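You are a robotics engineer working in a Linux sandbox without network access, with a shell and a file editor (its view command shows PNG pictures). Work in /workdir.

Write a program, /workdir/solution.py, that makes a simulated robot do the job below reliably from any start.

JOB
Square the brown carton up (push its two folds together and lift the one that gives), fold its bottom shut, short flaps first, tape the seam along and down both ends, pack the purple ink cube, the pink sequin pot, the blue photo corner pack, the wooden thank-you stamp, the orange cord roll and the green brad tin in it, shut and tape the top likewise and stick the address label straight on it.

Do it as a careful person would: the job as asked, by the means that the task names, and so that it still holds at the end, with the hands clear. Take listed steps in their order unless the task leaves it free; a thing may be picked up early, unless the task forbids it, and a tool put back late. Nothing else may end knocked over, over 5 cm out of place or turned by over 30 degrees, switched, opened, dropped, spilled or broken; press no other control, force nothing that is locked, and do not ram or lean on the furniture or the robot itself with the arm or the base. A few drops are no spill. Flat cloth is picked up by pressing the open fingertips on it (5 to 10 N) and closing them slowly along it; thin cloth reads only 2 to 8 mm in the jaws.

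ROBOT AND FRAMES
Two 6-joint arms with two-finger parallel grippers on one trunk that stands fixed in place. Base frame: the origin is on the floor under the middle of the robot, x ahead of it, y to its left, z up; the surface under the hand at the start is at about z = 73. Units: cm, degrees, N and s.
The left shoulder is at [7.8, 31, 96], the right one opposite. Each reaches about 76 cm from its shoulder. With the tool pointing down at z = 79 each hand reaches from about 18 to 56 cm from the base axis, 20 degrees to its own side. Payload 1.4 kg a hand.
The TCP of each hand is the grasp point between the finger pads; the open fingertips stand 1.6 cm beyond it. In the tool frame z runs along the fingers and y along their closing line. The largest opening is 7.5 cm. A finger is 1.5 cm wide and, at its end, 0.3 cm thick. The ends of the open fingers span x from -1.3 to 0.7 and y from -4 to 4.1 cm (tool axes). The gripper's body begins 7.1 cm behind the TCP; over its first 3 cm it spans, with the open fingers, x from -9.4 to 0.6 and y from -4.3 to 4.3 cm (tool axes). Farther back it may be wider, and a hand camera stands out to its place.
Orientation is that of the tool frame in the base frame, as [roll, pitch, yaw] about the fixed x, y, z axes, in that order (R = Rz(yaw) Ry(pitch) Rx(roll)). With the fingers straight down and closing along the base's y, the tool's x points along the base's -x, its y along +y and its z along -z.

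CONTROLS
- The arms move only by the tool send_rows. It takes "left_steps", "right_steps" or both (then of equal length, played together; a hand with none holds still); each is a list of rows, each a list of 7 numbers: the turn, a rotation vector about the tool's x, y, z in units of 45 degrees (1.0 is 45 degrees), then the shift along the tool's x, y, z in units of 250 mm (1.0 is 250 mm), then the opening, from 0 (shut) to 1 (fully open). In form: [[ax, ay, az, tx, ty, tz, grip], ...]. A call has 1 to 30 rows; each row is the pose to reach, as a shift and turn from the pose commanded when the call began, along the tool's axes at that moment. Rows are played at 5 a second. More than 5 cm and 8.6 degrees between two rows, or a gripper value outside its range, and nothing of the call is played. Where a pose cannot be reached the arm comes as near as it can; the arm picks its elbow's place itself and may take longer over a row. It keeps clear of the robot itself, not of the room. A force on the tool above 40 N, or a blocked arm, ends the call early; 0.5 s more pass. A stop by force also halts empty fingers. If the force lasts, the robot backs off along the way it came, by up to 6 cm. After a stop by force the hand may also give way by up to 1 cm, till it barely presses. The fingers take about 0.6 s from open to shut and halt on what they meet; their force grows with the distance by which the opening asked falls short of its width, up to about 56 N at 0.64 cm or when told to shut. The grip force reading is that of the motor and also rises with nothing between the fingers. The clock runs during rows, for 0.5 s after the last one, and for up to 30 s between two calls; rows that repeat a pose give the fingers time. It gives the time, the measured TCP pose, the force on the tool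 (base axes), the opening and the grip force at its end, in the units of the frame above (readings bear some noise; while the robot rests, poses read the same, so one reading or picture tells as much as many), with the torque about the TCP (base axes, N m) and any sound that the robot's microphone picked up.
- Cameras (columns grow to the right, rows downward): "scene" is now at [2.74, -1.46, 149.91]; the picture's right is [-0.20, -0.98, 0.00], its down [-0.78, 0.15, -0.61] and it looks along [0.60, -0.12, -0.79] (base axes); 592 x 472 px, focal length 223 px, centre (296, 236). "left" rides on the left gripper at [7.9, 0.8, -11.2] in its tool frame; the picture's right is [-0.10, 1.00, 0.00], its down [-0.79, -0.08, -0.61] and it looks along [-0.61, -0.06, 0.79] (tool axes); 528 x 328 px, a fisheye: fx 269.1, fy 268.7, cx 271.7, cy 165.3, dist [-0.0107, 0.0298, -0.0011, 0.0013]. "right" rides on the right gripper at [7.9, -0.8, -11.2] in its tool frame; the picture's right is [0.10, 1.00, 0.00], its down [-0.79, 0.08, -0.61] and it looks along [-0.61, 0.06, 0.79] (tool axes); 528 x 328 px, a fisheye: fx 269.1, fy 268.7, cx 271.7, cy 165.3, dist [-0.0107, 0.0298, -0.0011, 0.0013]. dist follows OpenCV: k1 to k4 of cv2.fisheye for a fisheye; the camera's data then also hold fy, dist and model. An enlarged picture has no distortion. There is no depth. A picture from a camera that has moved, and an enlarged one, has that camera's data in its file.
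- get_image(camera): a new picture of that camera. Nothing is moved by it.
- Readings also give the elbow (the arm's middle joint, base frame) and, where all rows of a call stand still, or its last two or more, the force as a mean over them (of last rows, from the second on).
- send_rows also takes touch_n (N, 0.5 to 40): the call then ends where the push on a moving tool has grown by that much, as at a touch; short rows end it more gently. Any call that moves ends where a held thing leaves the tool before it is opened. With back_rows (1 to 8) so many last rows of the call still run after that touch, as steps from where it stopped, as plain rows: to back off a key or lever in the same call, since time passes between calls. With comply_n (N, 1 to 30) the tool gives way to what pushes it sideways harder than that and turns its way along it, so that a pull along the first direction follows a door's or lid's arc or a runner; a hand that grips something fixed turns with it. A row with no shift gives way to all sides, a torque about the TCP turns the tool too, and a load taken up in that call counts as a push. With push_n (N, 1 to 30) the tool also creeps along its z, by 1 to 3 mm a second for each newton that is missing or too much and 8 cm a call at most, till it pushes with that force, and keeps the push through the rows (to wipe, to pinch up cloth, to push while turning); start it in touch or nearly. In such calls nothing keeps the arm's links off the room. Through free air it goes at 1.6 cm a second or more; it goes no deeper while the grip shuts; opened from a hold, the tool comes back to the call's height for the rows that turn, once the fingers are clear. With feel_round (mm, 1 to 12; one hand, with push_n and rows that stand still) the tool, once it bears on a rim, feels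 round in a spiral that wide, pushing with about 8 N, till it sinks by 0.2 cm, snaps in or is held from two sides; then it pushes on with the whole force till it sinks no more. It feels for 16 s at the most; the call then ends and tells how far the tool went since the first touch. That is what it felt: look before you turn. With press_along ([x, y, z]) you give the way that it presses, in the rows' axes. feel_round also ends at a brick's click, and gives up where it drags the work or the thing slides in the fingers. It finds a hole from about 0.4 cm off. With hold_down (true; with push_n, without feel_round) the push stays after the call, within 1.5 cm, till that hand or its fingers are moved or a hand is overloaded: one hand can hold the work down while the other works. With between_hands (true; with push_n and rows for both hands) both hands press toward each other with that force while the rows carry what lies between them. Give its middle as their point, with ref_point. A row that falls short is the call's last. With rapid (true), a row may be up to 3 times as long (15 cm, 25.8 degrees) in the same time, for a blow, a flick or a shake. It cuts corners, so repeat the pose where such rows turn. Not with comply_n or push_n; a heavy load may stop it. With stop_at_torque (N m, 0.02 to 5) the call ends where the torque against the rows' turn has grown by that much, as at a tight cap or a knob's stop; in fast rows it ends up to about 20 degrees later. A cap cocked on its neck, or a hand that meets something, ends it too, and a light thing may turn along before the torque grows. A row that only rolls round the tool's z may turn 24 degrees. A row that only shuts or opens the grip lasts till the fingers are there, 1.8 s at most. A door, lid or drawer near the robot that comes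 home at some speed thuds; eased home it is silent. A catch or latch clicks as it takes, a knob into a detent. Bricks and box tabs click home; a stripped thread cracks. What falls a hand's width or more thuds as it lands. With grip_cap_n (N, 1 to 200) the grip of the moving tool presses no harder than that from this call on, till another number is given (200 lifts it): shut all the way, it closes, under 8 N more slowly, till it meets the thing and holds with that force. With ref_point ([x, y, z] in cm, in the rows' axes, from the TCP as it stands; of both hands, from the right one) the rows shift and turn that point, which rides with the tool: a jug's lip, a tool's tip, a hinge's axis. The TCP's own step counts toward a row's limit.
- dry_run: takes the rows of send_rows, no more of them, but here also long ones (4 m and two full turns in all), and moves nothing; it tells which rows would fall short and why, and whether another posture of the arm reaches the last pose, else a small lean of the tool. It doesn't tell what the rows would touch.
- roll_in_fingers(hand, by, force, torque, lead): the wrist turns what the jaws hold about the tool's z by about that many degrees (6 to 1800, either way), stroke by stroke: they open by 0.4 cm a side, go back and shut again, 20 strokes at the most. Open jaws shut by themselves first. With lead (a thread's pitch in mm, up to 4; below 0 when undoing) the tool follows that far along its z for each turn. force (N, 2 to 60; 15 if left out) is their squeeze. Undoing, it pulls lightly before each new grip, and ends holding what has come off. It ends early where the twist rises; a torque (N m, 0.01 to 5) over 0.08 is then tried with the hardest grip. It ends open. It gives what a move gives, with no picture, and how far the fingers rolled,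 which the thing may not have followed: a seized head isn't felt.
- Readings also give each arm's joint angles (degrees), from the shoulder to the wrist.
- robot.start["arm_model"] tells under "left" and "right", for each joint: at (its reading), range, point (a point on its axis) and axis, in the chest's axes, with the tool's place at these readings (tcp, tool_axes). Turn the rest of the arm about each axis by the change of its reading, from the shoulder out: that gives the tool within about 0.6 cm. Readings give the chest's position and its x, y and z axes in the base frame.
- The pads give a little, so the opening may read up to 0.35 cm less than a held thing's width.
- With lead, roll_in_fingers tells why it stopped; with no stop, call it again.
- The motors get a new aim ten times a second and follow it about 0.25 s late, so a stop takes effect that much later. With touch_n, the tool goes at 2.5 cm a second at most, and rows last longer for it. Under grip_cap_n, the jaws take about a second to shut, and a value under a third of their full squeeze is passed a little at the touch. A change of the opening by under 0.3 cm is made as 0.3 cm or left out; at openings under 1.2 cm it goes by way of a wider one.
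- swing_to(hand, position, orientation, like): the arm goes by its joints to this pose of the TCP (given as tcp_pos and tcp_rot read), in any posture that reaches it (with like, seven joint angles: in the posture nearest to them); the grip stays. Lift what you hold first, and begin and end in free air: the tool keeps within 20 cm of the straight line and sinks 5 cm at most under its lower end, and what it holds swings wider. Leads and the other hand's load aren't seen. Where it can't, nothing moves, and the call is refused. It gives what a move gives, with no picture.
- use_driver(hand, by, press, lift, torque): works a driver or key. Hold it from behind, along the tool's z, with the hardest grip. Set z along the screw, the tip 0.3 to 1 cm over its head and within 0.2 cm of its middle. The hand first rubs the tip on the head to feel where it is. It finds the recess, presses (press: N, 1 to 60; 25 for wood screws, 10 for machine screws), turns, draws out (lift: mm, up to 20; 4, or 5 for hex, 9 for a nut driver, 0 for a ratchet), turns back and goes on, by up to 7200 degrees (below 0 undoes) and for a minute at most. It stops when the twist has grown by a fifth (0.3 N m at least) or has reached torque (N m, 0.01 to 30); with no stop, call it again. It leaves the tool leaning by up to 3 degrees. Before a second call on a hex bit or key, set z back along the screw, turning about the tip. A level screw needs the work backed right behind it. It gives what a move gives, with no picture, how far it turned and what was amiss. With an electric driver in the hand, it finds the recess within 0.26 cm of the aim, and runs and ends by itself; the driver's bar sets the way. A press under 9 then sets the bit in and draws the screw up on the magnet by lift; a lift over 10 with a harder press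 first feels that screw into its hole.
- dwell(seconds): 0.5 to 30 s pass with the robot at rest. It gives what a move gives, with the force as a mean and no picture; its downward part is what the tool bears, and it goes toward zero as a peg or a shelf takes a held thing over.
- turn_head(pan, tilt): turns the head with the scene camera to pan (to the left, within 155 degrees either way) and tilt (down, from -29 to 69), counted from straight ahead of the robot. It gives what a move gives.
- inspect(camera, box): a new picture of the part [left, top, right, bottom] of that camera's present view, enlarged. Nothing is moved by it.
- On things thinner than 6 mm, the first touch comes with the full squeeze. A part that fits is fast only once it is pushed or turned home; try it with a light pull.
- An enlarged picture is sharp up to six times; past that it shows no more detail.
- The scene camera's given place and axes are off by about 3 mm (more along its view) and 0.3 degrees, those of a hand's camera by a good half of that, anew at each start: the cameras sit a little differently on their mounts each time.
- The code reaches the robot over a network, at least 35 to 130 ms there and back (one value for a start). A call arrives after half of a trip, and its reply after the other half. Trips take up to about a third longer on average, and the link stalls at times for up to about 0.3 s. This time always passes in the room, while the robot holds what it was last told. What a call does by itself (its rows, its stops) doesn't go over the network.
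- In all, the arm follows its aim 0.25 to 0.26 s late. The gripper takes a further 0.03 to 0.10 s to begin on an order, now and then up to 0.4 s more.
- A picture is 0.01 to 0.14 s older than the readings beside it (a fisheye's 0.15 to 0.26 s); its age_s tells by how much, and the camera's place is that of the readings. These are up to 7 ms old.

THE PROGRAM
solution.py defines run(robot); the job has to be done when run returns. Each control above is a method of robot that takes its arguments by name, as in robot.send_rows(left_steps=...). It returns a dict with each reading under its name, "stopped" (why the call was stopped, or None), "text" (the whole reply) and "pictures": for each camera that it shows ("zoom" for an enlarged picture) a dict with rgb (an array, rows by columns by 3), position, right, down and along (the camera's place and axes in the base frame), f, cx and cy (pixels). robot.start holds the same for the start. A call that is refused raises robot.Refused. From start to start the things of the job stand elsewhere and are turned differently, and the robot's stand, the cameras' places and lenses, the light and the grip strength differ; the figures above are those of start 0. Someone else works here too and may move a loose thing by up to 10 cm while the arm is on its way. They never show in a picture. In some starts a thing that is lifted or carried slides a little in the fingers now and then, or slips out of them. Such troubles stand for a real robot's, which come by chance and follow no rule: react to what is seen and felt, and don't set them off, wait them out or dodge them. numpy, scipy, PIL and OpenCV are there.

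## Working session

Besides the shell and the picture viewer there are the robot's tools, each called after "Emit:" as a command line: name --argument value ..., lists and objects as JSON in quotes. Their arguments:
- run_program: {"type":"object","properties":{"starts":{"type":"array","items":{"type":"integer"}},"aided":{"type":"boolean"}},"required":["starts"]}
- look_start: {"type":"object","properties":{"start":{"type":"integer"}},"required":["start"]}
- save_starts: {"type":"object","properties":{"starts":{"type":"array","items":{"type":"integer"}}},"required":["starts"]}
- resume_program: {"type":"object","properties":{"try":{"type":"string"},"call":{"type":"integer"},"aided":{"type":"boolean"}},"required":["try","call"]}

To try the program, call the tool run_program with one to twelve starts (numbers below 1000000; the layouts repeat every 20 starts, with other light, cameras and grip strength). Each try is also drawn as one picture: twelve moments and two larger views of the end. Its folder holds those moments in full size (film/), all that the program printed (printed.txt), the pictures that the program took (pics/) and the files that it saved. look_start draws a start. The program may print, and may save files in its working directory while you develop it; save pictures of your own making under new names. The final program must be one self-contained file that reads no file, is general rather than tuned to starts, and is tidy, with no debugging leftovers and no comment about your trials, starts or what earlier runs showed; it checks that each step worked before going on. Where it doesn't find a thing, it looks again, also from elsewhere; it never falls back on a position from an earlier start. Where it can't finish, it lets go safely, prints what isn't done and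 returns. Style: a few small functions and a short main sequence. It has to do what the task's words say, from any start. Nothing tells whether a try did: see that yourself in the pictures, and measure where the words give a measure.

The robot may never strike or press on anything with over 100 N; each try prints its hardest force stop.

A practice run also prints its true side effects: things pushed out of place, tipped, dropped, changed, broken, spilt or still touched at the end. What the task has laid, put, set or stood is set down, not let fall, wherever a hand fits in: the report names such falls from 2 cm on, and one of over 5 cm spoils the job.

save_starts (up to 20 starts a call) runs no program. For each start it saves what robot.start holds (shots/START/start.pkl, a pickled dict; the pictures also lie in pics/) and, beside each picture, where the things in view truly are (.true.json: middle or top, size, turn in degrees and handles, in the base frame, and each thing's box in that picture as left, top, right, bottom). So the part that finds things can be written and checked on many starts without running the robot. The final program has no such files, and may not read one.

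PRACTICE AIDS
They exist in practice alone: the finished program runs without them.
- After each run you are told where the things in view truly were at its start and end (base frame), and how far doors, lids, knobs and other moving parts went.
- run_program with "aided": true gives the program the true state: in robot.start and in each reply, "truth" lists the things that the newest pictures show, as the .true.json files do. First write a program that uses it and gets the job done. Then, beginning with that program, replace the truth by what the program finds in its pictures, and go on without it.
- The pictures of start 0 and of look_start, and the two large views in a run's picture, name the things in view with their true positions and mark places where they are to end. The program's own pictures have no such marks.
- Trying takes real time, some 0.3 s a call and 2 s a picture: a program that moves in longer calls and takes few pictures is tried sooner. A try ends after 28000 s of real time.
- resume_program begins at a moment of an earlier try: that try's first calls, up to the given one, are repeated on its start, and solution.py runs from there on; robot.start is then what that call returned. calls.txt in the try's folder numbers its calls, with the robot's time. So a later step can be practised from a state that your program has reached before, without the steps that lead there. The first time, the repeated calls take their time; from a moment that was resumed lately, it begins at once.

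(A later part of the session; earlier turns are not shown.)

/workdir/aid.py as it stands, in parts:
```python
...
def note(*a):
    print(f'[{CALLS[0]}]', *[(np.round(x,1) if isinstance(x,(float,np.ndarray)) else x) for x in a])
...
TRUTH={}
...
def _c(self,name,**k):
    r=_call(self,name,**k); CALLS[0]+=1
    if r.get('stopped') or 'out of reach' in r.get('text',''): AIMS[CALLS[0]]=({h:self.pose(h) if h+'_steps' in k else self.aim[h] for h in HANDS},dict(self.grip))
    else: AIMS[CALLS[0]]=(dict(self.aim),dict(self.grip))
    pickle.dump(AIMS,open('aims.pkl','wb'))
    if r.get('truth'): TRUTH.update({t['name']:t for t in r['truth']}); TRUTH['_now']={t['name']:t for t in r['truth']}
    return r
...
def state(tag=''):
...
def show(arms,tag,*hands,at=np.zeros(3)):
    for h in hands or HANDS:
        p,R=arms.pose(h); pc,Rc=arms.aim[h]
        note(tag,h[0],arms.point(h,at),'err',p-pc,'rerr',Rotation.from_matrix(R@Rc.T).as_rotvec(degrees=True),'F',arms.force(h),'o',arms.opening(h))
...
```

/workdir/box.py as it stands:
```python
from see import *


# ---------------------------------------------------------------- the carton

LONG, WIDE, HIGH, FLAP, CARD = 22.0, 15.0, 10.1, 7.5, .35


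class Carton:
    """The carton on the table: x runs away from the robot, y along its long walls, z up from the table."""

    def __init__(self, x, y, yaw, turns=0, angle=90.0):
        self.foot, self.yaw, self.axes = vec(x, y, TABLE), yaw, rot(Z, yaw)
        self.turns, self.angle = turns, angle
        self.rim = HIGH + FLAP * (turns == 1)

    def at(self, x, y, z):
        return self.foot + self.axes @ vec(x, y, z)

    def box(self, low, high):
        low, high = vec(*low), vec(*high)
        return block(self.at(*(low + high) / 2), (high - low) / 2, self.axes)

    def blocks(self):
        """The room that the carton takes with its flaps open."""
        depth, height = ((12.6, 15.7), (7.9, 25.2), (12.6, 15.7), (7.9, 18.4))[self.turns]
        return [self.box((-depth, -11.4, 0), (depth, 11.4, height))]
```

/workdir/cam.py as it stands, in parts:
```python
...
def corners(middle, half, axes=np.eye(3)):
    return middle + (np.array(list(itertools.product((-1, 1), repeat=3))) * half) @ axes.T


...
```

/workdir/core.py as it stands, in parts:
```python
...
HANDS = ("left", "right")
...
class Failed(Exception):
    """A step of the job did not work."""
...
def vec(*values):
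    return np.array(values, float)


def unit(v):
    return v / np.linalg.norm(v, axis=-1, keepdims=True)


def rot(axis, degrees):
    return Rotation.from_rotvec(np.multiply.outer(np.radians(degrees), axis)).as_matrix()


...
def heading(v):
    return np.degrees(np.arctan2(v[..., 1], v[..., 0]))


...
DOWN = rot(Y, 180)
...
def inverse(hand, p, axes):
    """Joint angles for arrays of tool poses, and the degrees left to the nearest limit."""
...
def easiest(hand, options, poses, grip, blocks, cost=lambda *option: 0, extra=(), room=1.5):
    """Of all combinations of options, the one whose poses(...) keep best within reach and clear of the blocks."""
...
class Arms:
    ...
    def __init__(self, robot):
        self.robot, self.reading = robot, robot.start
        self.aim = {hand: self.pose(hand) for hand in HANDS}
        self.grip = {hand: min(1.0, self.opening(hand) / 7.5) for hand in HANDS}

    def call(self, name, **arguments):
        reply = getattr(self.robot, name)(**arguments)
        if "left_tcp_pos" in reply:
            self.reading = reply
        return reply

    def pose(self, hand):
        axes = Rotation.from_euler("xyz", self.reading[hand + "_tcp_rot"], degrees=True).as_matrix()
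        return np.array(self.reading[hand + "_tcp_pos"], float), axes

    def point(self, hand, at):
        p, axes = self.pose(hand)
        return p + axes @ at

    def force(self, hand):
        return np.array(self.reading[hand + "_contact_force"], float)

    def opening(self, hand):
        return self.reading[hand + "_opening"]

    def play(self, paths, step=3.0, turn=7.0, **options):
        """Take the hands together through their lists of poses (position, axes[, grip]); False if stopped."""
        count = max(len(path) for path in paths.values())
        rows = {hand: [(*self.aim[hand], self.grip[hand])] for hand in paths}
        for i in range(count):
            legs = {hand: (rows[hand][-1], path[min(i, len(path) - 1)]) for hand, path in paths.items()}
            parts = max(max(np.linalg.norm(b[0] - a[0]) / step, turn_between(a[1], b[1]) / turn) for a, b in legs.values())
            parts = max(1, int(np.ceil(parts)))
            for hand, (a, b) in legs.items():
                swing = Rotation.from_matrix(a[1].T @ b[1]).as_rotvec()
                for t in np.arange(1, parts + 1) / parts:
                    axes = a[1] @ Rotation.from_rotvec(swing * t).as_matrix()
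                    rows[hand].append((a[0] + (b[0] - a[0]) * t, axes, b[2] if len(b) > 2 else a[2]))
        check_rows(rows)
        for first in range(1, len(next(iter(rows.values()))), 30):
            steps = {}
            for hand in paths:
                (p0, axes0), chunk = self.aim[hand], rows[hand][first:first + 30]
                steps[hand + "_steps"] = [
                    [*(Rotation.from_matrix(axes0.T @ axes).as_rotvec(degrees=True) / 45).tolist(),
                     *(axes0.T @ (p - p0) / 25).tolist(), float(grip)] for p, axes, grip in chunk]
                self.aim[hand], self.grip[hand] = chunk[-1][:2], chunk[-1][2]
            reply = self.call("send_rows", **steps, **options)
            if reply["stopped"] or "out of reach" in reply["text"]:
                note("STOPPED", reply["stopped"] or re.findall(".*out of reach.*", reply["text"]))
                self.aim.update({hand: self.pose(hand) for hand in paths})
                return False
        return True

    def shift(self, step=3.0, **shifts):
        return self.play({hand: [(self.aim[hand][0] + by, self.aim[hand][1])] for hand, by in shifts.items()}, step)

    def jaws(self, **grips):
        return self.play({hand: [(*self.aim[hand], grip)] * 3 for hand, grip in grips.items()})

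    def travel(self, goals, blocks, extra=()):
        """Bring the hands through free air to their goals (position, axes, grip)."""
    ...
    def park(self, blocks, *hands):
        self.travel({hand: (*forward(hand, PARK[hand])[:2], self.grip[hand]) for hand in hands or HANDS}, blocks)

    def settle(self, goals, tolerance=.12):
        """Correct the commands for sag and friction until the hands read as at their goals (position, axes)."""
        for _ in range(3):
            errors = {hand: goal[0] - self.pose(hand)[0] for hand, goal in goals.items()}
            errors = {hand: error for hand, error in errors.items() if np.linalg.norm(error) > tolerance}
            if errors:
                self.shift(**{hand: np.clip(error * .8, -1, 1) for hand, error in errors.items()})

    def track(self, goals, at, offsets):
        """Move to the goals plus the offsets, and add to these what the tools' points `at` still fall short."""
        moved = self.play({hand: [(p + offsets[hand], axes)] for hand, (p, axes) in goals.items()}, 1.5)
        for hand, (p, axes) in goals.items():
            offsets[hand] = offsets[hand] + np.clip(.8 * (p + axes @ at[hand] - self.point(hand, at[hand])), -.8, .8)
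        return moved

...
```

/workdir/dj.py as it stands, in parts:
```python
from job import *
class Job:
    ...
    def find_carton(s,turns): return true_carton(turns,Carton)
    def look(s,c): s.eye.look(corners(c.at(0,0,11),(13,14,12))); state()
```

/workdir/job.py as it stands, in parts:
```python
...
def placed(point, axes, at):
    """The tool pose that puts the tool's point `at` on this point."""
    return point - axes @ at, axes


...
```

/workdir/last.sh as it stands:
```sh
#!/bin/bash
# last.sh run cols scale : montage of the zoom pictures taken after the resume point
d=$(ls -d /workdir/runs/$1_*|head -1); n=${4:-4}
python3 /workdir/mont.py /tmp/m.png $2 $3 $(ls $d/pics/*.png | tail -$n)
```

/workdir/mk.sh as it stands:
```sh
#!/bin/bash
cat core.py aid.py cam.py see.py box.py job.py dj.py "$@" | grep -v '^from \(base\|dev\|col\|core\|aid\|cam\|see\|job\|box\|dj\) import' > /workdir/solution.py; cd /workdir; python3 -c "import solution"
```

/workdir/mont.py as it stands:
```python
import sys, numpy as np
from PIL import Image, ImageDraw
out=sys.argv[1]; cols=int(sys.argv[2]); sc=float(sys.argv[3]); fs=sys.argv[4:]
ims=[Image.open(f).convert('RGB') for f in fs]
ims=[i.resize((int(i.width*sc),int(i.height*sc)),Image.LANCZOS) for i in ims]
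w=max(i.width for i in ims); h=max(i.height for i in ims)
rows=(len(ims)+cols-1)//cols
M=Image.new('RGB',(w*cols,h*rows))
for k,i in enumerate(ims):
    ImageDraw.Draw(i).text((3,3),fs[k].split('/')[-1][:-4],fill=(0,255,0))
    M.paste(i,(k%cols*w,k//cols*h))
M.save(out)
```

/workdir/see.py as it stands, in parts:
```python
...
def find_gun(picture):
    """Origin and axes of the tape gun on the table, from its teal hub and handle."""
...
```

View /tmp/m.png

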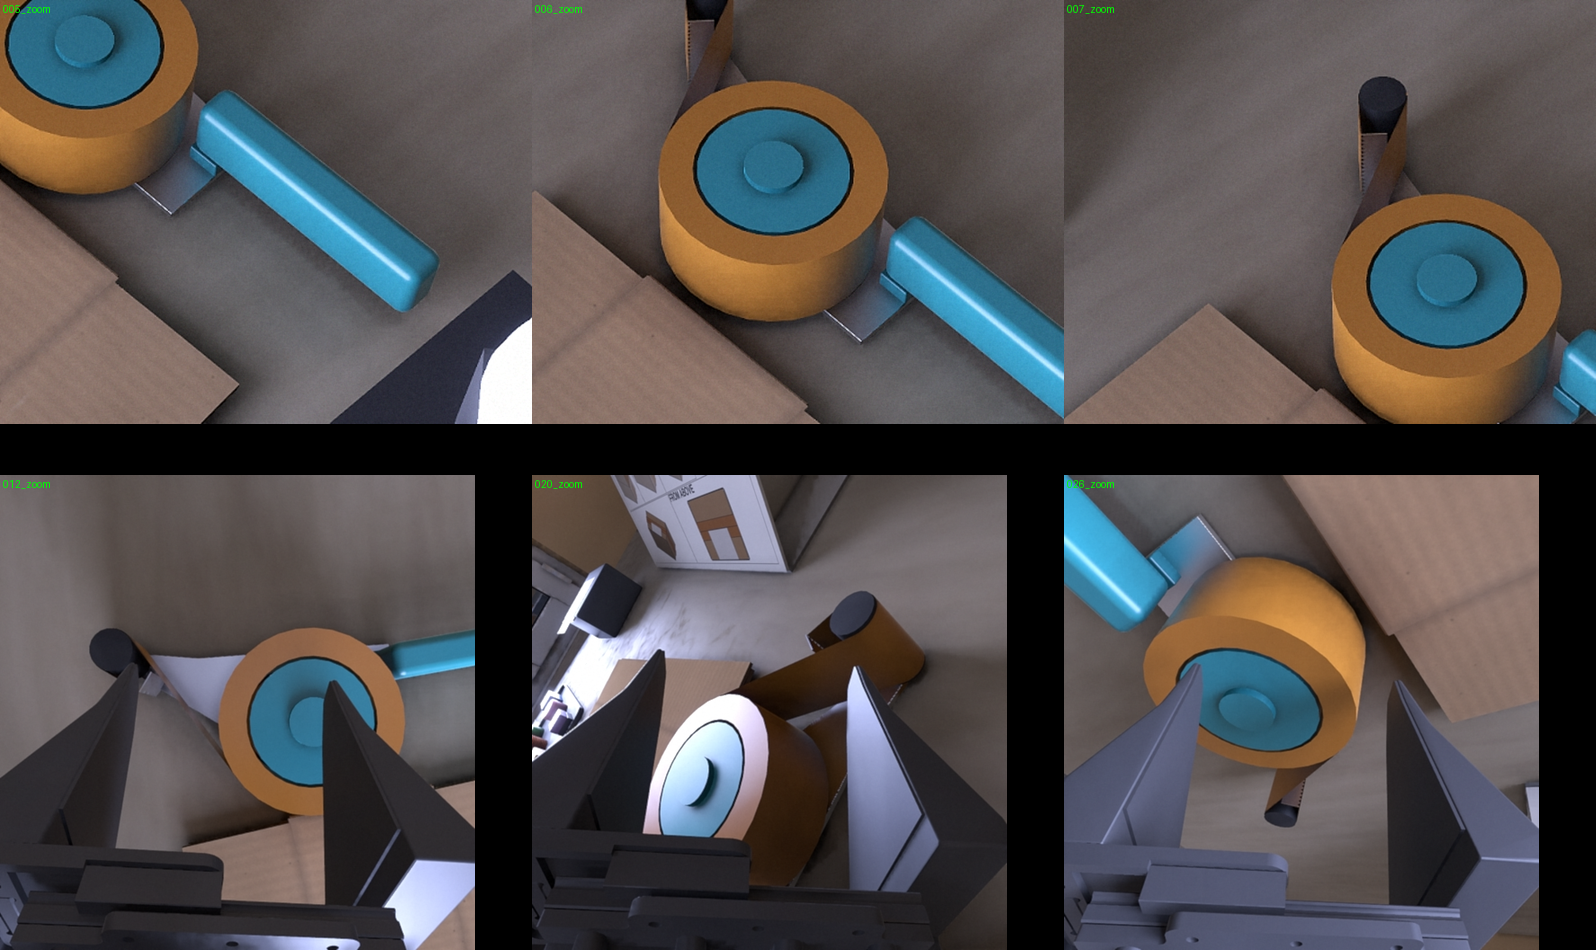

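```bash
cd /workdir && cat > tape.py <<'E'
from job import *


# ---------------------------------------------------------------- taping

GRIP_AXES, GRIP_PLACE = rot(Y, -18) @ DOWN @ rot(Z, 180), vec(-6, -1.7, 2.8)
ROLLER, ROLLER_RADIUS = vec(14.1, -5, 2.85), 1.25


def in_hand(point):
    """A point of the gun in the frame of the tool that holds it."""
    return GRIP_AXES.T @ (point - GRIP_PLACE)


GUN_BALLS = [(*in_hand(vec(x, y, 2.85)), r) for x, y, r in ((3.7, .85, 5.8), (13.5, -4.5, 2.8), (-10, -1.7, 1.8), (-14, -1.7, 1.8))]


def take_gun(job, blocks):
    arms = job.arms
    origin, axes = job.room.gun
    p, axes = origin + axes @ GRIP_PLACE, rot(Z, 17) @ axes @ GRIP_AXES
    arms.travel({"right": (p - 6 * axes @ Z, axes, .7)}, blocks)
    arms.settle({"right": (p - 6 * axes @ Z, axes)})
    arms.shift(1.5, right=6 * axes @ Z)
    arms.jaws(right=0)
    note("gun", arms.opening("right"))
    arms.shift(2, right=10 * Z)


def gun_pose(carton, y, z, tilt):
    """The right hand's pose for the roller's middle at (y, z) over the seam, the gun's nose tilted ahead."""
    axes = carton.axes @ rot(X, tilt) @ np.column_stack([-Z, -Y, -X]) @ GRIP_AXES
    return placed(carton.at(0, y, z), axes, in_hand(ROLLER))
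E
sed -i 's/job.py dj.py/job.py tape.py dj.py/; s/box\\|dj/box\\|tape\\|dj/' mk.sh; sed -i 's/^from job import/from tape import/' dj.py
cat > t1.py <<'E'
from dj import *
def run(robot):
    job=Job(robot,'053_start1',109); arms=job.arms
    c=job.find_carton(1); blocks=job.room.blocks()+[c.box((-8,-11.5,0),(8,11.5,18))]
    take_gun(job,blocks)
    job.room.gun=None; blocks=job.room.blocks()+[c.box((-8,-11.5,0),(8,11.5,18))]
    top=c.rim+.27
    goal=gun_pose(c,-16,top-6,15); print(inverse('right',*goal))
    arms.travel({'right':(*goal,0)},blocks,GUN_BALLS)
    off={'right':np.zeros(3)}; at={'right':in_hand(ROLLER)}
    for _ in range(3): arms.track({'right':goal},at,off)
    show(arms,'g','right',at=in_hand(ROLLER))
    job.eye.look(corners(c.at(0,-10,20),(13,14,12))); print(TRUTH['_now'].get('teal tape gun'))
    arms.call('get_image',camera='right')
    arms.call('get_image',camera='left')
    job.eye.look(corners(c.at(0,-14,12),(4,4,4)))
E
./mk.sh t1.py
```

```text
(no output)
```

Emit:
resume_program --try "053_start1" --call 109 --aided true

```text
start 1: the program ran to its end; ended at 228 s after 14 calls; force stops 0; side effects: swap carton front bottom is still touched; swap carton back bottom is still touched; picture: runs/054_start1/film.png
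truly, at the start (base frame, cm): brown carton middle [41.7, -12.7, 73.2], turned -106.0 degrees; purple ink cube middle [35.2, 30.9, 74.6], turned -102.0 degrees; brown carton inside top [37.4, -11.5, 80.8], turned -106.0 degrees; pink sequin pot middle [34.1, 23.4, 74.8], turned -97.0 degrees; blue photo corner pack middle [33.0, 15.9, 74.7], turned -101.0 degrees; wooden thank-you stamp middle [42.7, 29.8, 74.7], turned -96.0 degrees; orange cord roll middle [41.6, 22.3, 74.9], turned -100.0 degrees; green brad tin middle [40.5, 14.8, 74.5], turned -95.0 degrees; address label middle [55.6, 11.2, 80.5], turned -80.0 degrees; brown carton left bottom flap middle [34.5, -7.0, 73.8], turned to 0.0 degrees (shut 90.0, open 0.0); brown carton front bottom flap middle [33.2, -10.2, 73.2], turned to 0.0 degrees (shut 90.0, open 0.0); brown carton left wall middle [42.7, -9.3, 73.8], turned to 2.0 degrees (shut 90.0, open 0.0); brown carton back bottom flap middle [29.0, -24.6, 74.1], turned to 0.0 degrees (shut 90.0, open 0.0); supplies tray middle [37.9, 22.8, 73.5], turned -98.0 degrees; brown carton back wall middle [37.5, -27.1, 74.1], turned to 178.0 degrees (shut 90.0, open 0.0); brown carton left top flap middle [50.8, -11.7, 73.8], turned to 0.0 degrees (shut 90.0, open 0.0)
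truly, at the end (base frame, cm): brown carton middle [27.9, -17.2, 85.6], turned -93.0 degrees; purple ink cube middle [35.2, 30.9, 74.6], turned -102.0 degrees; brown carton inside top [35.5, -17.7, 90.1], turned -93.0 degrees; pink sequin pot middle [34.1, 23.4, 74.8], turned -97.0 degrees; blue photo corner pack middle [33.0, 15.9, 74.7], turned -101.0 degrees; wooden thank-you stamp middle [42.7, 29.8, 74.7], turned -96.0 degrees; orange cord roll middle [41.6, 22.3, 74.9], turned -100.0 degrees; green brad tin middle [40.5, 14.8, 74.5], turned -95.0 degrees; address label middle [55.6, 11.2, 80.5], turned -80.0 degrees; brown carton left bottom flap middle [35.9, -10.5, 90.3], turned to 90.2 degrees (shut 90.0, open 0.0); brown carton front bottom flap middle [31.6, -17.4, 91.2], turned to 82.6 degrees (shut 90.0, open 0.0); brown carton back bottom flap middle [39.5, -18.3, 91.7], turned to 75.7 degrees (shut 90.0, open 0.0); brown carton left wall middle [36.2, -6.7, 85.6], turned to 88.4 degrees (shut 90.0, open 0.0); brown carton right bottom flap middle [35.2, -25.2, 90.3], turned to 89.9 degrees (shut 90.0, open 0.0); brown carton back wall middle [43.2, -18.5, 85.6], turned to 91.6 degrees (shut 90.0, open 0.0); brown carton left top flap middle [36.2, -6.7, 77.2], turned to -0.0 degrees (shut 90.0, open 0.0)
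truly, parts that move: brown carton left bottom flap turns from 90 (shut) to 0 (open) degrees: 0 at the start, 0 to 90.3 on the way, 90.2 at the end; brown carton front bottom flap turns from 90 (shut) to 0 (open) degrees: 0 at the start, 0 to 90.3 on the way, 82.6 at the end; brown carton left wall turns from 90 (shut) to 0 (open) degrees: 2 at the start, 2 to 92.4 on the way, 88.4 at the end; brown carton back bottom flap turns from 90 (shut) to 0 (open) degrees: 0 at the start, -2.2 to 90.3 on the way, 75.7 at the end; brown carton back wall turns from 90 (shut) to 0 (open) degrees: 178 at the start, 87.6 to 178 on the way, 91.6 at the end; brown carton left top flap turns from 90 (shut) to 0 (open) degrees: 0 at the start, 0 to 0 on the way, -0 at the end; window handle turns from 0 (shut) to 90 (open) degrees: 0 at the start, 0 to 0 on the way, 0 at the end; brown carton right wall turns from 90 (shut) to 0 (open) degrees: 88.2 at the start, 88.2 to 92.4 on the way, 88.4 at the end
[113] gun 2.2
[114] STOPPED stopped in row 5 (right hand): the held thing left the tool; the commanded pose is now the measured one
(array([-44.92, -33.45, 142.94,   5.04,  45.98,  -1.86]), np.float64(32.058429212041005))
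[119] g r [ 34.6 -33.5  84.8] err [-0.1  0.2 -0.2] rerr [ 0.5  0.1 -0.2] F [-0.8  1.4 -0.1] o 0.0
None
```

```bash
cd /workdir && ./last.sh 054 2 1.1 4
```

```text
(no output)
```

View /tmp/m.png

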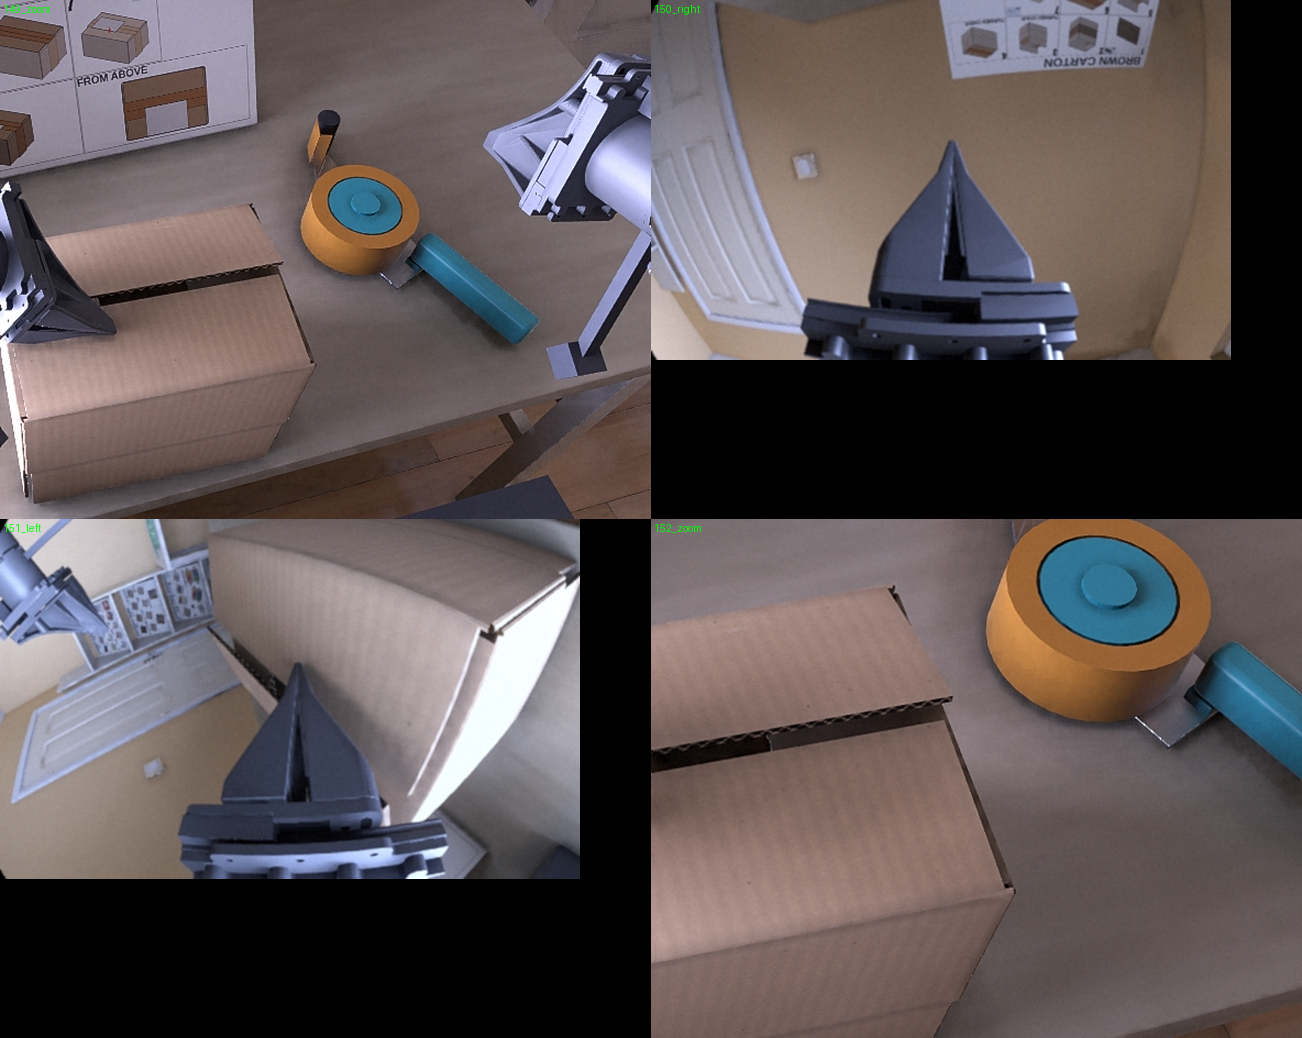

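```bash
cd /workdir; cat runs/01[0-9]*/printed.txt | grep -i -m5 "above" | cut -c1-200; ls -d runs/01*; python3 - <<'E'
s=open('/workdir/core.py').read()
s=s.replace("self.aim.update({hand: self.pose(hand) for hand in paths})","self.aim = {hand: self.pose(hand) for hand in HANDS}")
open('/workdir/core.py','w').write(s)
s=open('/workdir/aid.py').read()
s=s.replace("self.pose(h) if h+'_steps' in k else self.aim[h] for","self.pose(h) for")
open('/workdir/aid.py','w').write(s)
E
cat > t1.py <<'E'
from dj import *
def run(robot):
    job=Job(robot,'054_start1',113); arms=job.arms
    o,G=job.room.gun; print(o,heading(G[:,0]))
    def look():
        job.eye.look(corners(o+[0,0,4],(15,8,5))); print(TRUTH['_now'].get('teal tape gun')); show(arms,'g','right'); print(arms.reading['right_grip_force'],arms.reading['right_torque'])
    look(); arms.call('get_image',camera='right')
    for i in range(4):
        arms.shift(right=1.5*Z); look()
E
./mk.sh t1.py
```

```text
runs/010_start1
runs/011_start11
runs/012_start1
runs/013_start1
runs/014_start1
runs/015_start1
runs/016_start1
runs/017_start1
runs/017_start21
runs/017_start41
runs/018_start1
runs/019_start1
```

Emit:
resume_program --try "054_start1" --call 113 --aided true

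```text
start 1: the program ran to its end; ended at 218 s after 10 calls; force stops 0; side effects: swap carton front bottom is still touched; swap gun is still touched; swap carton back bottom is still touched; picture: runs/055_start1/film.png
truly, at the start (base frame, cm): brown carton middle [41.7, -12.7, 73.2], turned -106.0 degrees; purple ink cube middle [35.2, 30.9, 74.6], turned -102.0 degrees; brown carton inside top [37.4, -11.5, 80.8], turned -106.0 degrees; pink sequin pot middle [34.1, 23.4, 74.8], turned -97.0 degrees; blue photo corner pack middle [33.0, 15.9, 74.7], turned -101.0 degrees; wooden thank-you stamp middle [42.7, 29.8, 74.7], turned -96.0 degrees; orange cord roll middle [41.6, 22.3, 74.9], turned -100.0 degrees; green brad tin middle [40.5, 14.8, 74.5], turned -95.0 degrees; address label middle [55.6, 11.2, 80.5], turned -80.0 degrees; brown carton left bottom flap middle [34.5, -7.0, 73.8], turned to 0.0 degrees (shut 90.0, open 0.0); brown carton front bottom flap middle [33.2, -10.2, 73.2], turned to 0.0 degrees (shut 90.0, open 0.0); brown carton left wall middle [42.7, -9.3, 73.8], turned to 2.0 degrees (shut 90.0, open 0.0); brown carton back bottom flap middle [29.0, -24.6, 74.1], turned to 0.0 degrees (shut 90.0, open 0.0); supplies tray middle [37.9, 22.8, 73.5], turned -98.0 degrees; brown carton back wall middle [37.5, -27.1, 74.1], turned to 178.0 degrees (shut 90.0, open 0.0); brown carton left top flap middle [50.8, -11.7, 73.8], turned to 0.0 degrees (shut 90.0, open 0.0)
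truly, at the end (base frame, cm): brown carton middle [27.8, -17.2, 85.6], turned -93.0 degrees; purple ink cube middle [35.2, 30.9, 74.6], turned -102.0 degrees; brown carton inside top [35.4, -17.6, 90.1], turned -93.0 degrees; pink sequin pot middle [34.1, 23.4, 74.8], turned -97.0 degrees; blue photo corner pack middle [33.0, 15.9, 74.7], turned -101.0 degrees; wooden thank-you stamp middle [42.7, 29.8, 74.7], turned -96.0 degrees; orange cord roll middle [41.6, 22.3, 74.9], turned -100.0 degrees; green brad tin middle [40.5, 14.8, 74.5], turned -95.0 degrees; address label middle [55.6, 11.2, 80.5], turned -80.0 degrees; brown carton left bottom flap middle [35.7, -10.4, 90.3], turned to 90.2 degrees (shut 90.0, open 0.0); brown carton front bottom flap middle [31.6, -17.4, 90.7], turned to 90.3 degrees (shut 90.0, open 0.0); brown carton back bottom flap middle [39.3, -18.2, 91.2], turned to 82.9 degrees (shut 90.0, open 0.0); brown carton left wall middle [36.1, -6.6, 85.6], turned to 88.4 degrees (shut 90.0, open 0.0); teal tape gun middle [44.4, -48.6, 80.1], turned 21.0 degrees; brown carton right bottom flap middle [35.1, -25.1, 90.3], turned to 90.1 degrees (shut 90.0, open 0.0); brown carton back wall middle [43.1, -18.4, 85.6], turned to 91.6 degrees (shut 90.0, open 0.0)
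truly, parts that move: brown carton left bottom flap turns from 90 (shut) to 0 (open) degrees: 0 at the start, 0 to 90.2 on the way, 90.2 at the end; brown carton front bottom flap turns from 90 (shut) to 0 (open) degrees: 0 at the start, 0 to 90.3 on the way, 90.3 at the end; brown carton left wall turns from 90 (shut) to 0 (open) degrees: 2 at the start, 2 to 88.4 on the way, 88.4 at the end; brown carton back bottom flap turns from 90 (shut) to 0 (open) degrees: 0 at the start, 0 to 82.9 on the way, 82.9 at the end; brown carton back wall turns from 90 (shut) to 0 (open) degrees: 178 at the start, 91.6 to 178 on the way, 91.6 at the end; brown carton left top flap turns from 90 (shut) to 0 (open) degrees: 0 at the start, 0 to 0 on the way, -0 at the end; brown carton right bottom flap turns from 90 (shut) to 0 (open) degrees: 90.1 at the start, 90.1 to 90.1 on the way, 90.1 at the end
[ 45.93 -50.92  73.  ] 2.568249777105086
{'name': 'teal tape gun', 'centre': [45.6, -48.7, 75.9], 'size': [30.7, 12.5, 5.8], 'yaw': 21.0, 'tilt': 1, 'foot_top_z': [72.9, 78.9], 'handles': [[37.5, -53.6, 76.0]]}
[114] g r [ 40.2 -53.   75.9] err [0.2 0.1 0.1] rerr [-0.1 -0.3 -0.1] F [-0.6 -0.1  2.9] o 2.2
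55.3 [0.17, 0.1, -0.02]
{'name': 'teal tape gun', 'centre': [45.0, -48.6, 76.3], 'size': [30.7, 12.5, 5.8], 'yaw': 21.0, 'tilt': 2, 'foot_top_z': [72.8, 79.9], 'handles': [[36.9, -53.5, 76.7]]}
[117] g r [ 39.6 -53.1  76.6] err [-0.4  0.  -0.6] rerr [-0.3  1.2 -0.2] F [ 0.4 -1.1 -4.8] o 2.2
55.4 [-0.17, -0.01, 0.02]
{'name': 'teal tape gun', 'centre': [44.4, -48.5, 77.1], 'size': [30.7, 12.5, 5.8], 'yaw': 21.0, 'tilt': 4, 'foot_top_z': [73.1, 81.1], 'handles': [[36.3, -53.4, 77.8]]}
[119] g r [ 39.  -53.   77.7] err [-1.   0.1 -1. ] rerr [-0.4  2.7 -0.3] F [ 1.4 -0.5 -4.9] o 2.2
54.7 [-0.19, 0.3, -0.03]
{'name': 'teal tape gun', 'centre': [44.4, -48.6, 78.6], 'size': [30.7, 12.5, 5.8], 'yaw': 21.0, 'tilt': 4, 'foot_top_z': [74.5, 82.6], 'handles': [[36.3, -53.6, 79.3]]}
[121] g r [ 39.  -53.1  79.2] err [-1.  -0.1 -1.1] rerr [-0.6  2.9 -0.5] F [ 1.1  0.6 -5.3] o 2.2
55.4 [-0.17, 0.29, -0.02]
{'name': 'teal tape gun', 'centre': [44.4, -48.6, 80.1], 'size': [30.7, 12.5, 5.8], 'yaw': 21.0, 'tilt': 4, 'foot_top_z': [76.0, 84.2], 'handles': [[36.3, -53.6, 80.8]]}
[123] g r [ 39.  -53.1  80.7] err [-1. -0. -1.] rerr [-0.6  3.  -0.5] F [ 0.7 -0.6 -4. ] o 2.2
55.0 [-0.19, 0.27, 0.01]
```

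```bash
cd /workdir && ./last.sh 055 3 .8 6
```

```text
(no output)
```

View /tmp/m.png

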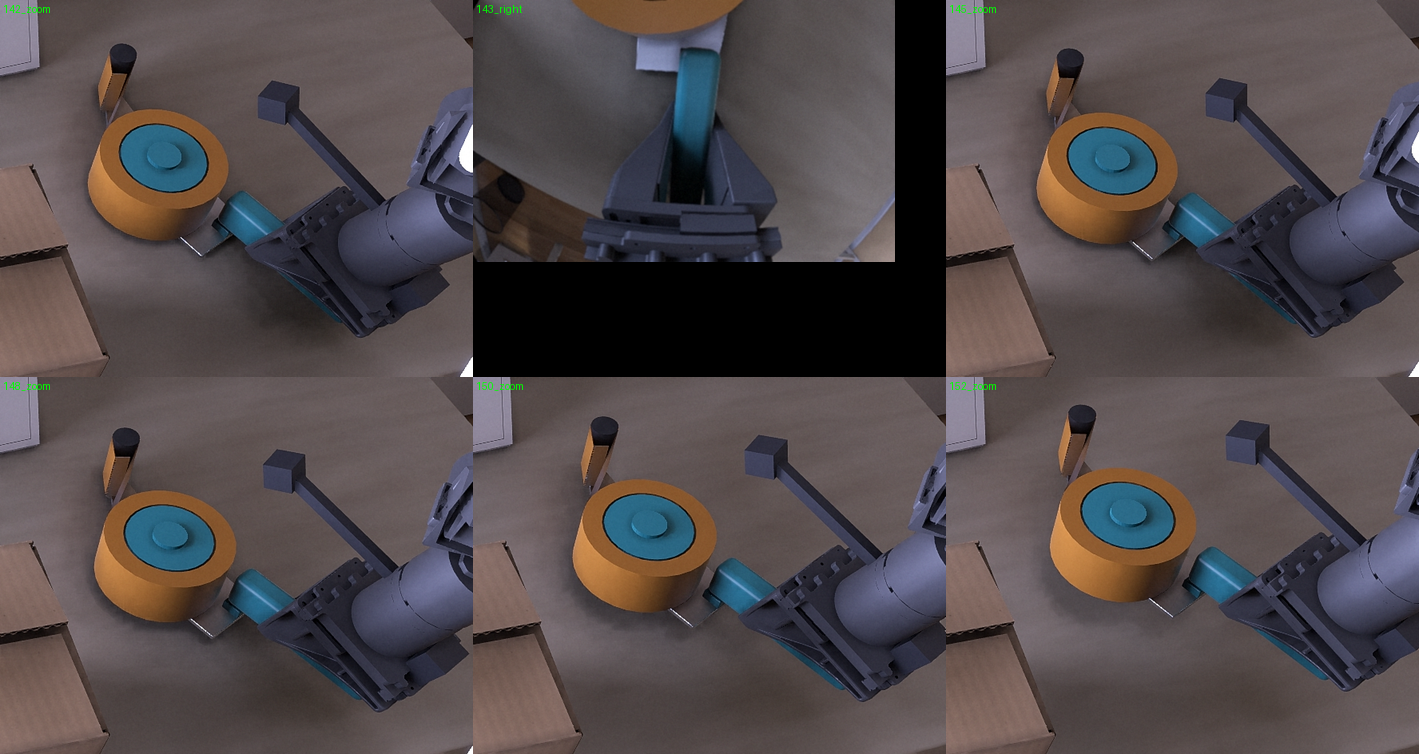

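```bash
cd /workdir && python3 - <<'E'
s=open('core.py').read()
s=s.replace("""                self.aim = {hand: self.pose(hand) for hand in HANDS}
                return False
""","""                before, self.aim = self.aim, {hand: self.pose(hand) for hand in HANDS}
                for hand in set(HANDS) - set(paths):
                    if np.linalg.norm(before[hand][0] - self.aim[hand][0]) > 1:
                        self.play({hand: [before[hand]]}, 1)
                return False
""")
open('core.py','w').write(s)
s=open('tape.py').read()
s=s.replace("vec(-6, -1.7, 2.8)","vec(-5.2, -1.7, 2.7)")
a=s.index('def take_gun'); b=s.index('def gun_pose')
s=s[:a]+'''def take_gun(job, blocks):
    """Take the gun by its handle, close to the roll."""
    arms = job.arms
    for _ in range(4):
        origin, axes = job.room.gun = find_gun(job.eye.look(corners(job.room.gun[0] + 3 * Z, (24, 18, 3))))

        def poses(twist):
            turned = rot(Z, twist) @ axes @ GRIP_AXES
            return [(origin + axes @ GRIP_PLACE - back * turned @ Z, turned) for back in (6, 0)]

        above, down = poses(*easiest("right", (range(0, 25, 2),), poses, .8, blocks, lambda twist: twist * 3))
        arms.travel({"right": (*above, .8)}, blocks + job.room.blocks())
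        arms.settle({"right": above})
        arms.shift(1.5, right=down[0] - above[0])
        arms.jaws(right=0)
        note("gun", arms.opening("right"))
        if 1.8 < arms.opening("right") < 2.7 and arms.shift(1, right=4 * Z) and arms.shift(1.5, right=6 * Z):
            job.room.gun = None
            return
        arms.jaws(right=.8)
        arms.shift(right=5 * Z)
        arms.park(blocks + job.room.blocks(), "right")
    raise Failed("the tape gun does not stay in the hand")


'''+s[b:]
open('tape.py','w').write(s)
E
cat > t1.py <<'E'
from dj import *
def run(robot):
    job=Job(robot,'053_start1',109); arms=job.arms
    c=job.find_carton(1); box=[c.box((-8,-11.5,0),(8,11.5,18))]
    take_gun(job,box)
    blocks=job.room.blocks()+box
    top=c.rim+.27
    goal=gun_pose(c,-16,top-6,15); print(inverse('right',*goal))
    arms.travel({'right':(*goal,0)},blocks,GUN_BALLS)
    off={'right':np.zeros(3)}; at={'right':in_hand(ROLLER)}
    for _ in range(3): arms.track({'right':goal},at,off)
    show(arms,'g','right',at=in_hand(ROLLER)); print(off)
    job.eye.look(corners(c.at(0,-10,20),(13,14,12))); print(TRUTH['_now'].get('teal tape gun'))
    arms.call('get_image',camera='right')
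    arms.call('get_image',camera='left')
    job.eye.look(corners(c.at(0,-14,12),(4,4,4)))
E
./mk.sh t1.py
```

```text
(no output)
```

Emit:
resume_program --try "053_start1" --call 109 --aided true

```text
start 1: the program ran to its end; ended at 229 s after 16 calls; force stops 0; side effects: swap carton front bottom is still touched; swap gun is still touched; swap carton back bottom is still touched; picture: runs/056_start1/film.png
truly, at the start (base frame, cm): brown carton middle [41.7, -12.7, 73.2], turned -106.0 degrees; purple ink cube middle [35.2, 30.9, 74.6], turned -102.0 degrees; brown carton inside top [37.4, -11.5, 80.8], turned -106.0 degrees; pink sequin pot middle [34.1, 23.4, 74.8], turned -97.0 degrees; blue photo corner pack middle [33.0, 15.9, 74.7], turned -101.0 degrees; wooden thank-you stamp middle [42.7, 29.8, 74.7], turned -96.0 degrees; orange cord roll middle [41.6, 22.3, 74.9], turned -100.0 degrees; green brad tin middle [40.5, 14.8, 74.5], turned -95.0 degrees; address label middle [55.6, 11.2, 80.5], turned -80.0 degrees; brown carton left bottom flap middle [34.5, -7.0, 73.8], turned to 0.0 degrees (shut 90.0, open 0.0); brown carton front bottom flap middle [33.2, -10.2, 73.2], turned to 0.0 degrees (shut 90.0, open 0.0); brown carton left wall middle [42.7, -9.3, 73.8], turned to 2.0 degrees (shut 90.0, open 0.0); brown carton back bottom flap middle [29.0, -24.6, 74.1], turned to 0.0 degrees (shut 90.0, open 0.0); supplies tray middle [37.9, 22.8, 73.5], turned -98.0 degrees; brown carton back wall middle [37.5, -27.1, 74.1], turned to 178.0 degrees (shut 90.0, open 0.0); brown carton left top flap middle [50.8, -11.7, 73.8], turned to 0.0 degrees (shut 90.0, open 0.0)
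truly, at the end (base frame, cm): brown carton middle [27.8, -17.2, 85.6], turned -93.0 degrees; purple ink cube middle [35.2, 30.9, 74.6], turned -102.0 degrees; brown carton inside top [35.4, -17.6, 90.1], turned -93.0 degrees; pink sequin pot middle [34.1, 23.4, 74.8], turned -97.0 degrees; blue photo corner pack middle [33.0, 15.9, 74.7], turned -101.0 degrees; wooden thank-you stamp middle [42.7, 29.8, 74.7], turned -96.0 degrees; orange cord roll middle [41.6, 22.3, 74.9], turned -100.0 degrees; green brad tin middle [40.5, 14.8, 74.5], turned -95.0 degrees; address label middle [55.6, 11.2, 80.5], turned -80.0 degrees; brown carton left bottom flap middle [35.7, -10.4, 90.3], turned to 90.2 degrees (shut 90.0, open 0.0); brown carton front bottom flap middle [31.6, -17.4, 90.7], turned to 90.3 degrees (shut 90.0, open 0.0); brown carton back bottom flap middle [39.3, -18.2, 91.2], turned to 82.9 degrees (shut 90.0, open 0.0); teal tape gun middle [34.4, -42.6, 95.8], turned 90.0 degrees; brown carton left wall middle [36.1, -6.6, 85.6], turned to 88.4 degrees (shut 90.0, open 0.0); brown carton right bottom flap middle [35.1, -25.1, 90.3], turned to 90.1 degrees (shut 90.0, open 0.0); brown carton back wall middle [43.1, -18.4, 85.6], turned to 91.6 degrees (shut 90.0, open 0.0)
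truly, parts that move: brown carton left bottom flap turns from 90 (shut) to 0 (open) degrees: 0 at the start, 0 to 90.2 on the way, 90.2 at the end; brown carton front bottom flap turns from 90 (shut) to 0 (open) degrees: 0 at the start, 0 to 90.3 on the way, 90.3 at the end; brown carton left wall turns from 90 (shut) to 0 (open) degrees: 2 at the start, 2 to 88.4 on the way, 88.4 at the end; brown carton back bottom flap turns from 90 (shut) to 0 (open) degrees: 0 at the start, 0 to 82.9 on the way, 82.9 at the end; brown carton back wall turns from 90 (shut) to 0 (open) degrees: 178 at the start, 91.6 to 178 on the way, 91.6 at the end; brown carton left top flap turns from 90 (shut) to 0 (open) degrees: 0 at the start, 0 to 0 on the way, -0 at the end; brown carton right bottom flap turns from 90 (shut) to 0 (open) degrees: 90.1 at the start, 90.1 to 90.1 on the way, 90.1 at the end
[110] easiest right (20,) margin 4.0 gap 19.2
[114] gun 2.2
(array([-44.26, -33.4 , 144.76,   2.91,  46.58,  -1.48]), np.float64(30.24161978939526))
[121] g r [ 34.6 -33.7  84.9] err [-0.5  0.2 -1.2] rerr [ 1.7  2.6 -0.6] F [-0.5 -0.4 -2.7] o 2.2
{'right': array([ 1.2 , -0.81,  0.92])}
{'name': 'teal tape gun', 'centre': [34.4, -42.6, 95.8], 'size': [30.7, 12.5, 5.8], 'yaw': 90.0, 'tilt': 89, 'foot_top_z': [79.3, 112.3], 'handles': [[34.6, -43.3, 105.3]]}
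```

```bash
cd /workdir && ./last.sh 056 2 1.1 4
```

```text
(no output)
```

View /tmp/m.png

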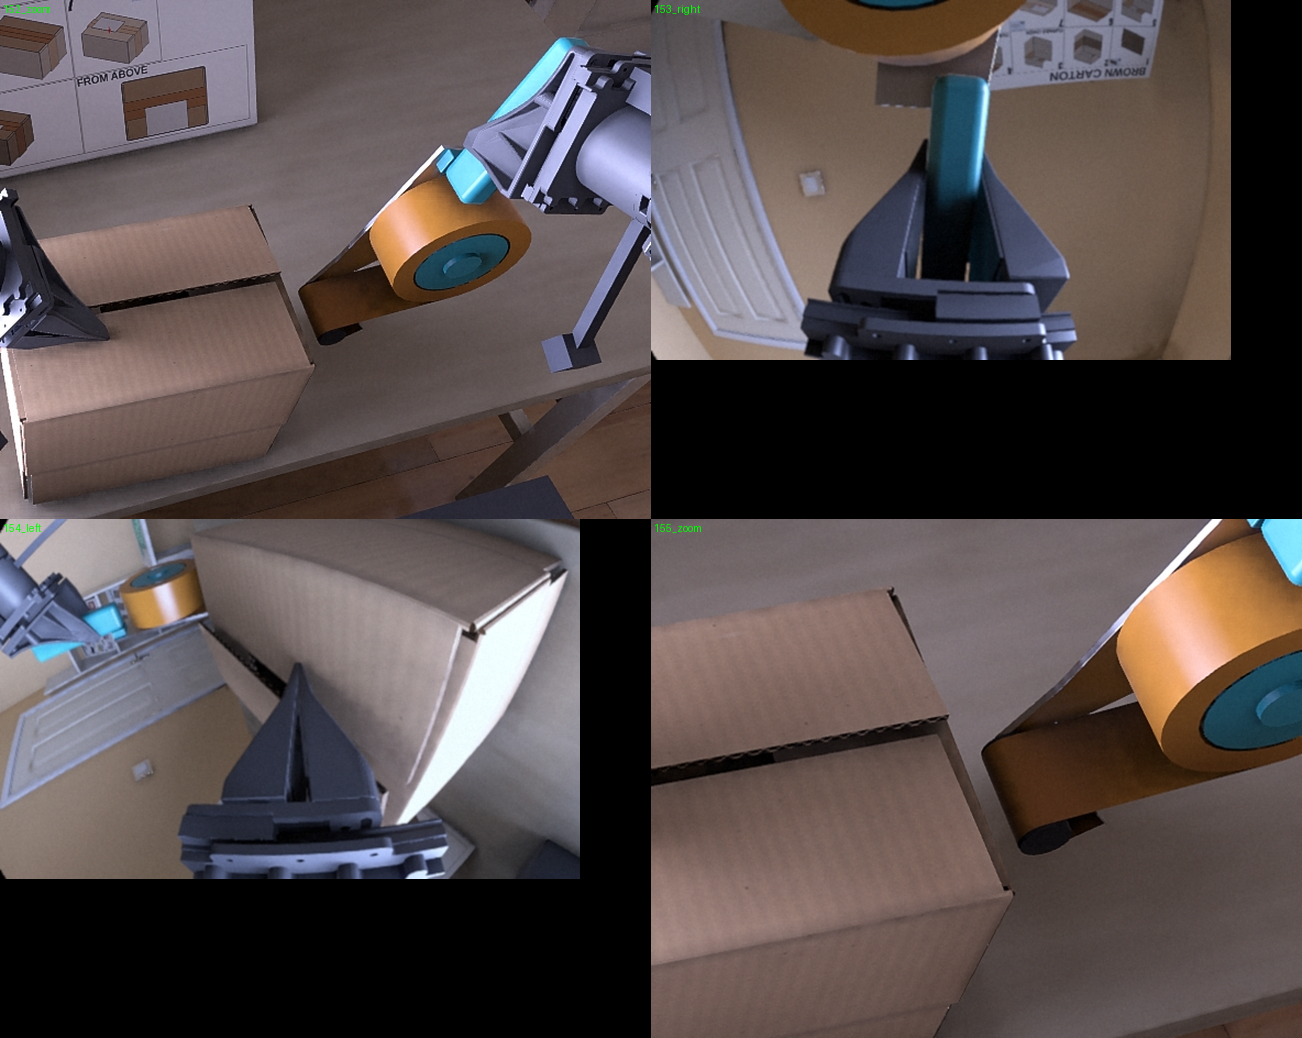

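```bash
cd /workdir && cat >> aid.py <<'E'
def extra(r):
    return [l for l in r['text'].split('\n') if not re.match(r'(time_s|left|right|chest|head pan|truth|stops so|\s*$|\s*[\[{])',l)]
E
cat > t1.py <<'E'
from dj import *
def run(robot):
    job=Job(robot,'056_start1',125); arms=job.arms
    c=Carton(35.45,-17.75,-3,1); top=c.rim+.27; at=in_hand(ROLLER)
    off=np.array([ 1.2 , -0.81,  0.92]); F0=np.array([0,0,-4.2])
    def go(y,z,g,n=None,F=0,pic=False):
        nonlocal off
        p,R=gun_pose(c,y,z,g)
        arms.play({'right':[(p+off,R)]},1)
        e=p+R@at-arms.point('right',at); f=arms.force('right')-F0
        if n is not None:
            n=c.axes@unit(vec(*n)); e=e-n*(e@n)+n*np.clip((f@n-F)/(6 if abs(n[2])<.5 else 12),-.6,.6)
        off=off+np.clip(.8*e,-.8,.8)
        note(y,round(z-top,1),g,'at',c.axes.T@(arms.point('right',at)-c.at(0,0,top)),'F',f,'off',off,extra(arms.reading) or ''); state()
        if pic: job.eye.look(corners(c.at(0,y,z),(6,7,5)))
    go(-14,top-6,15); go(-13,top-6,15)
    for i in range(3): go(-12.6,top-6,15,(0,-1,0),4)
    go(-12.6,top-5,15,(0,-1,0),4,True)
    for z in (-3.5,-2,-.5): go(-12.6,top+z,15,(0,-1,0),4,z==-2)
    go(-12.3,top+.6,15,(0,-1,.5),4)
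    go(-11.7,top+1.3,12,(0,-.5,1),5,True)
    for y in (-10.5,-9,-7,-5,-3): go(y,top+1.25,10,(0,0,1),9,y in(-7,-3))
    job.eye.look(corners(c.at(0,-5,20),(13,14,12)))
E
./mk.sh t1.py
```

```text
(no output)
```

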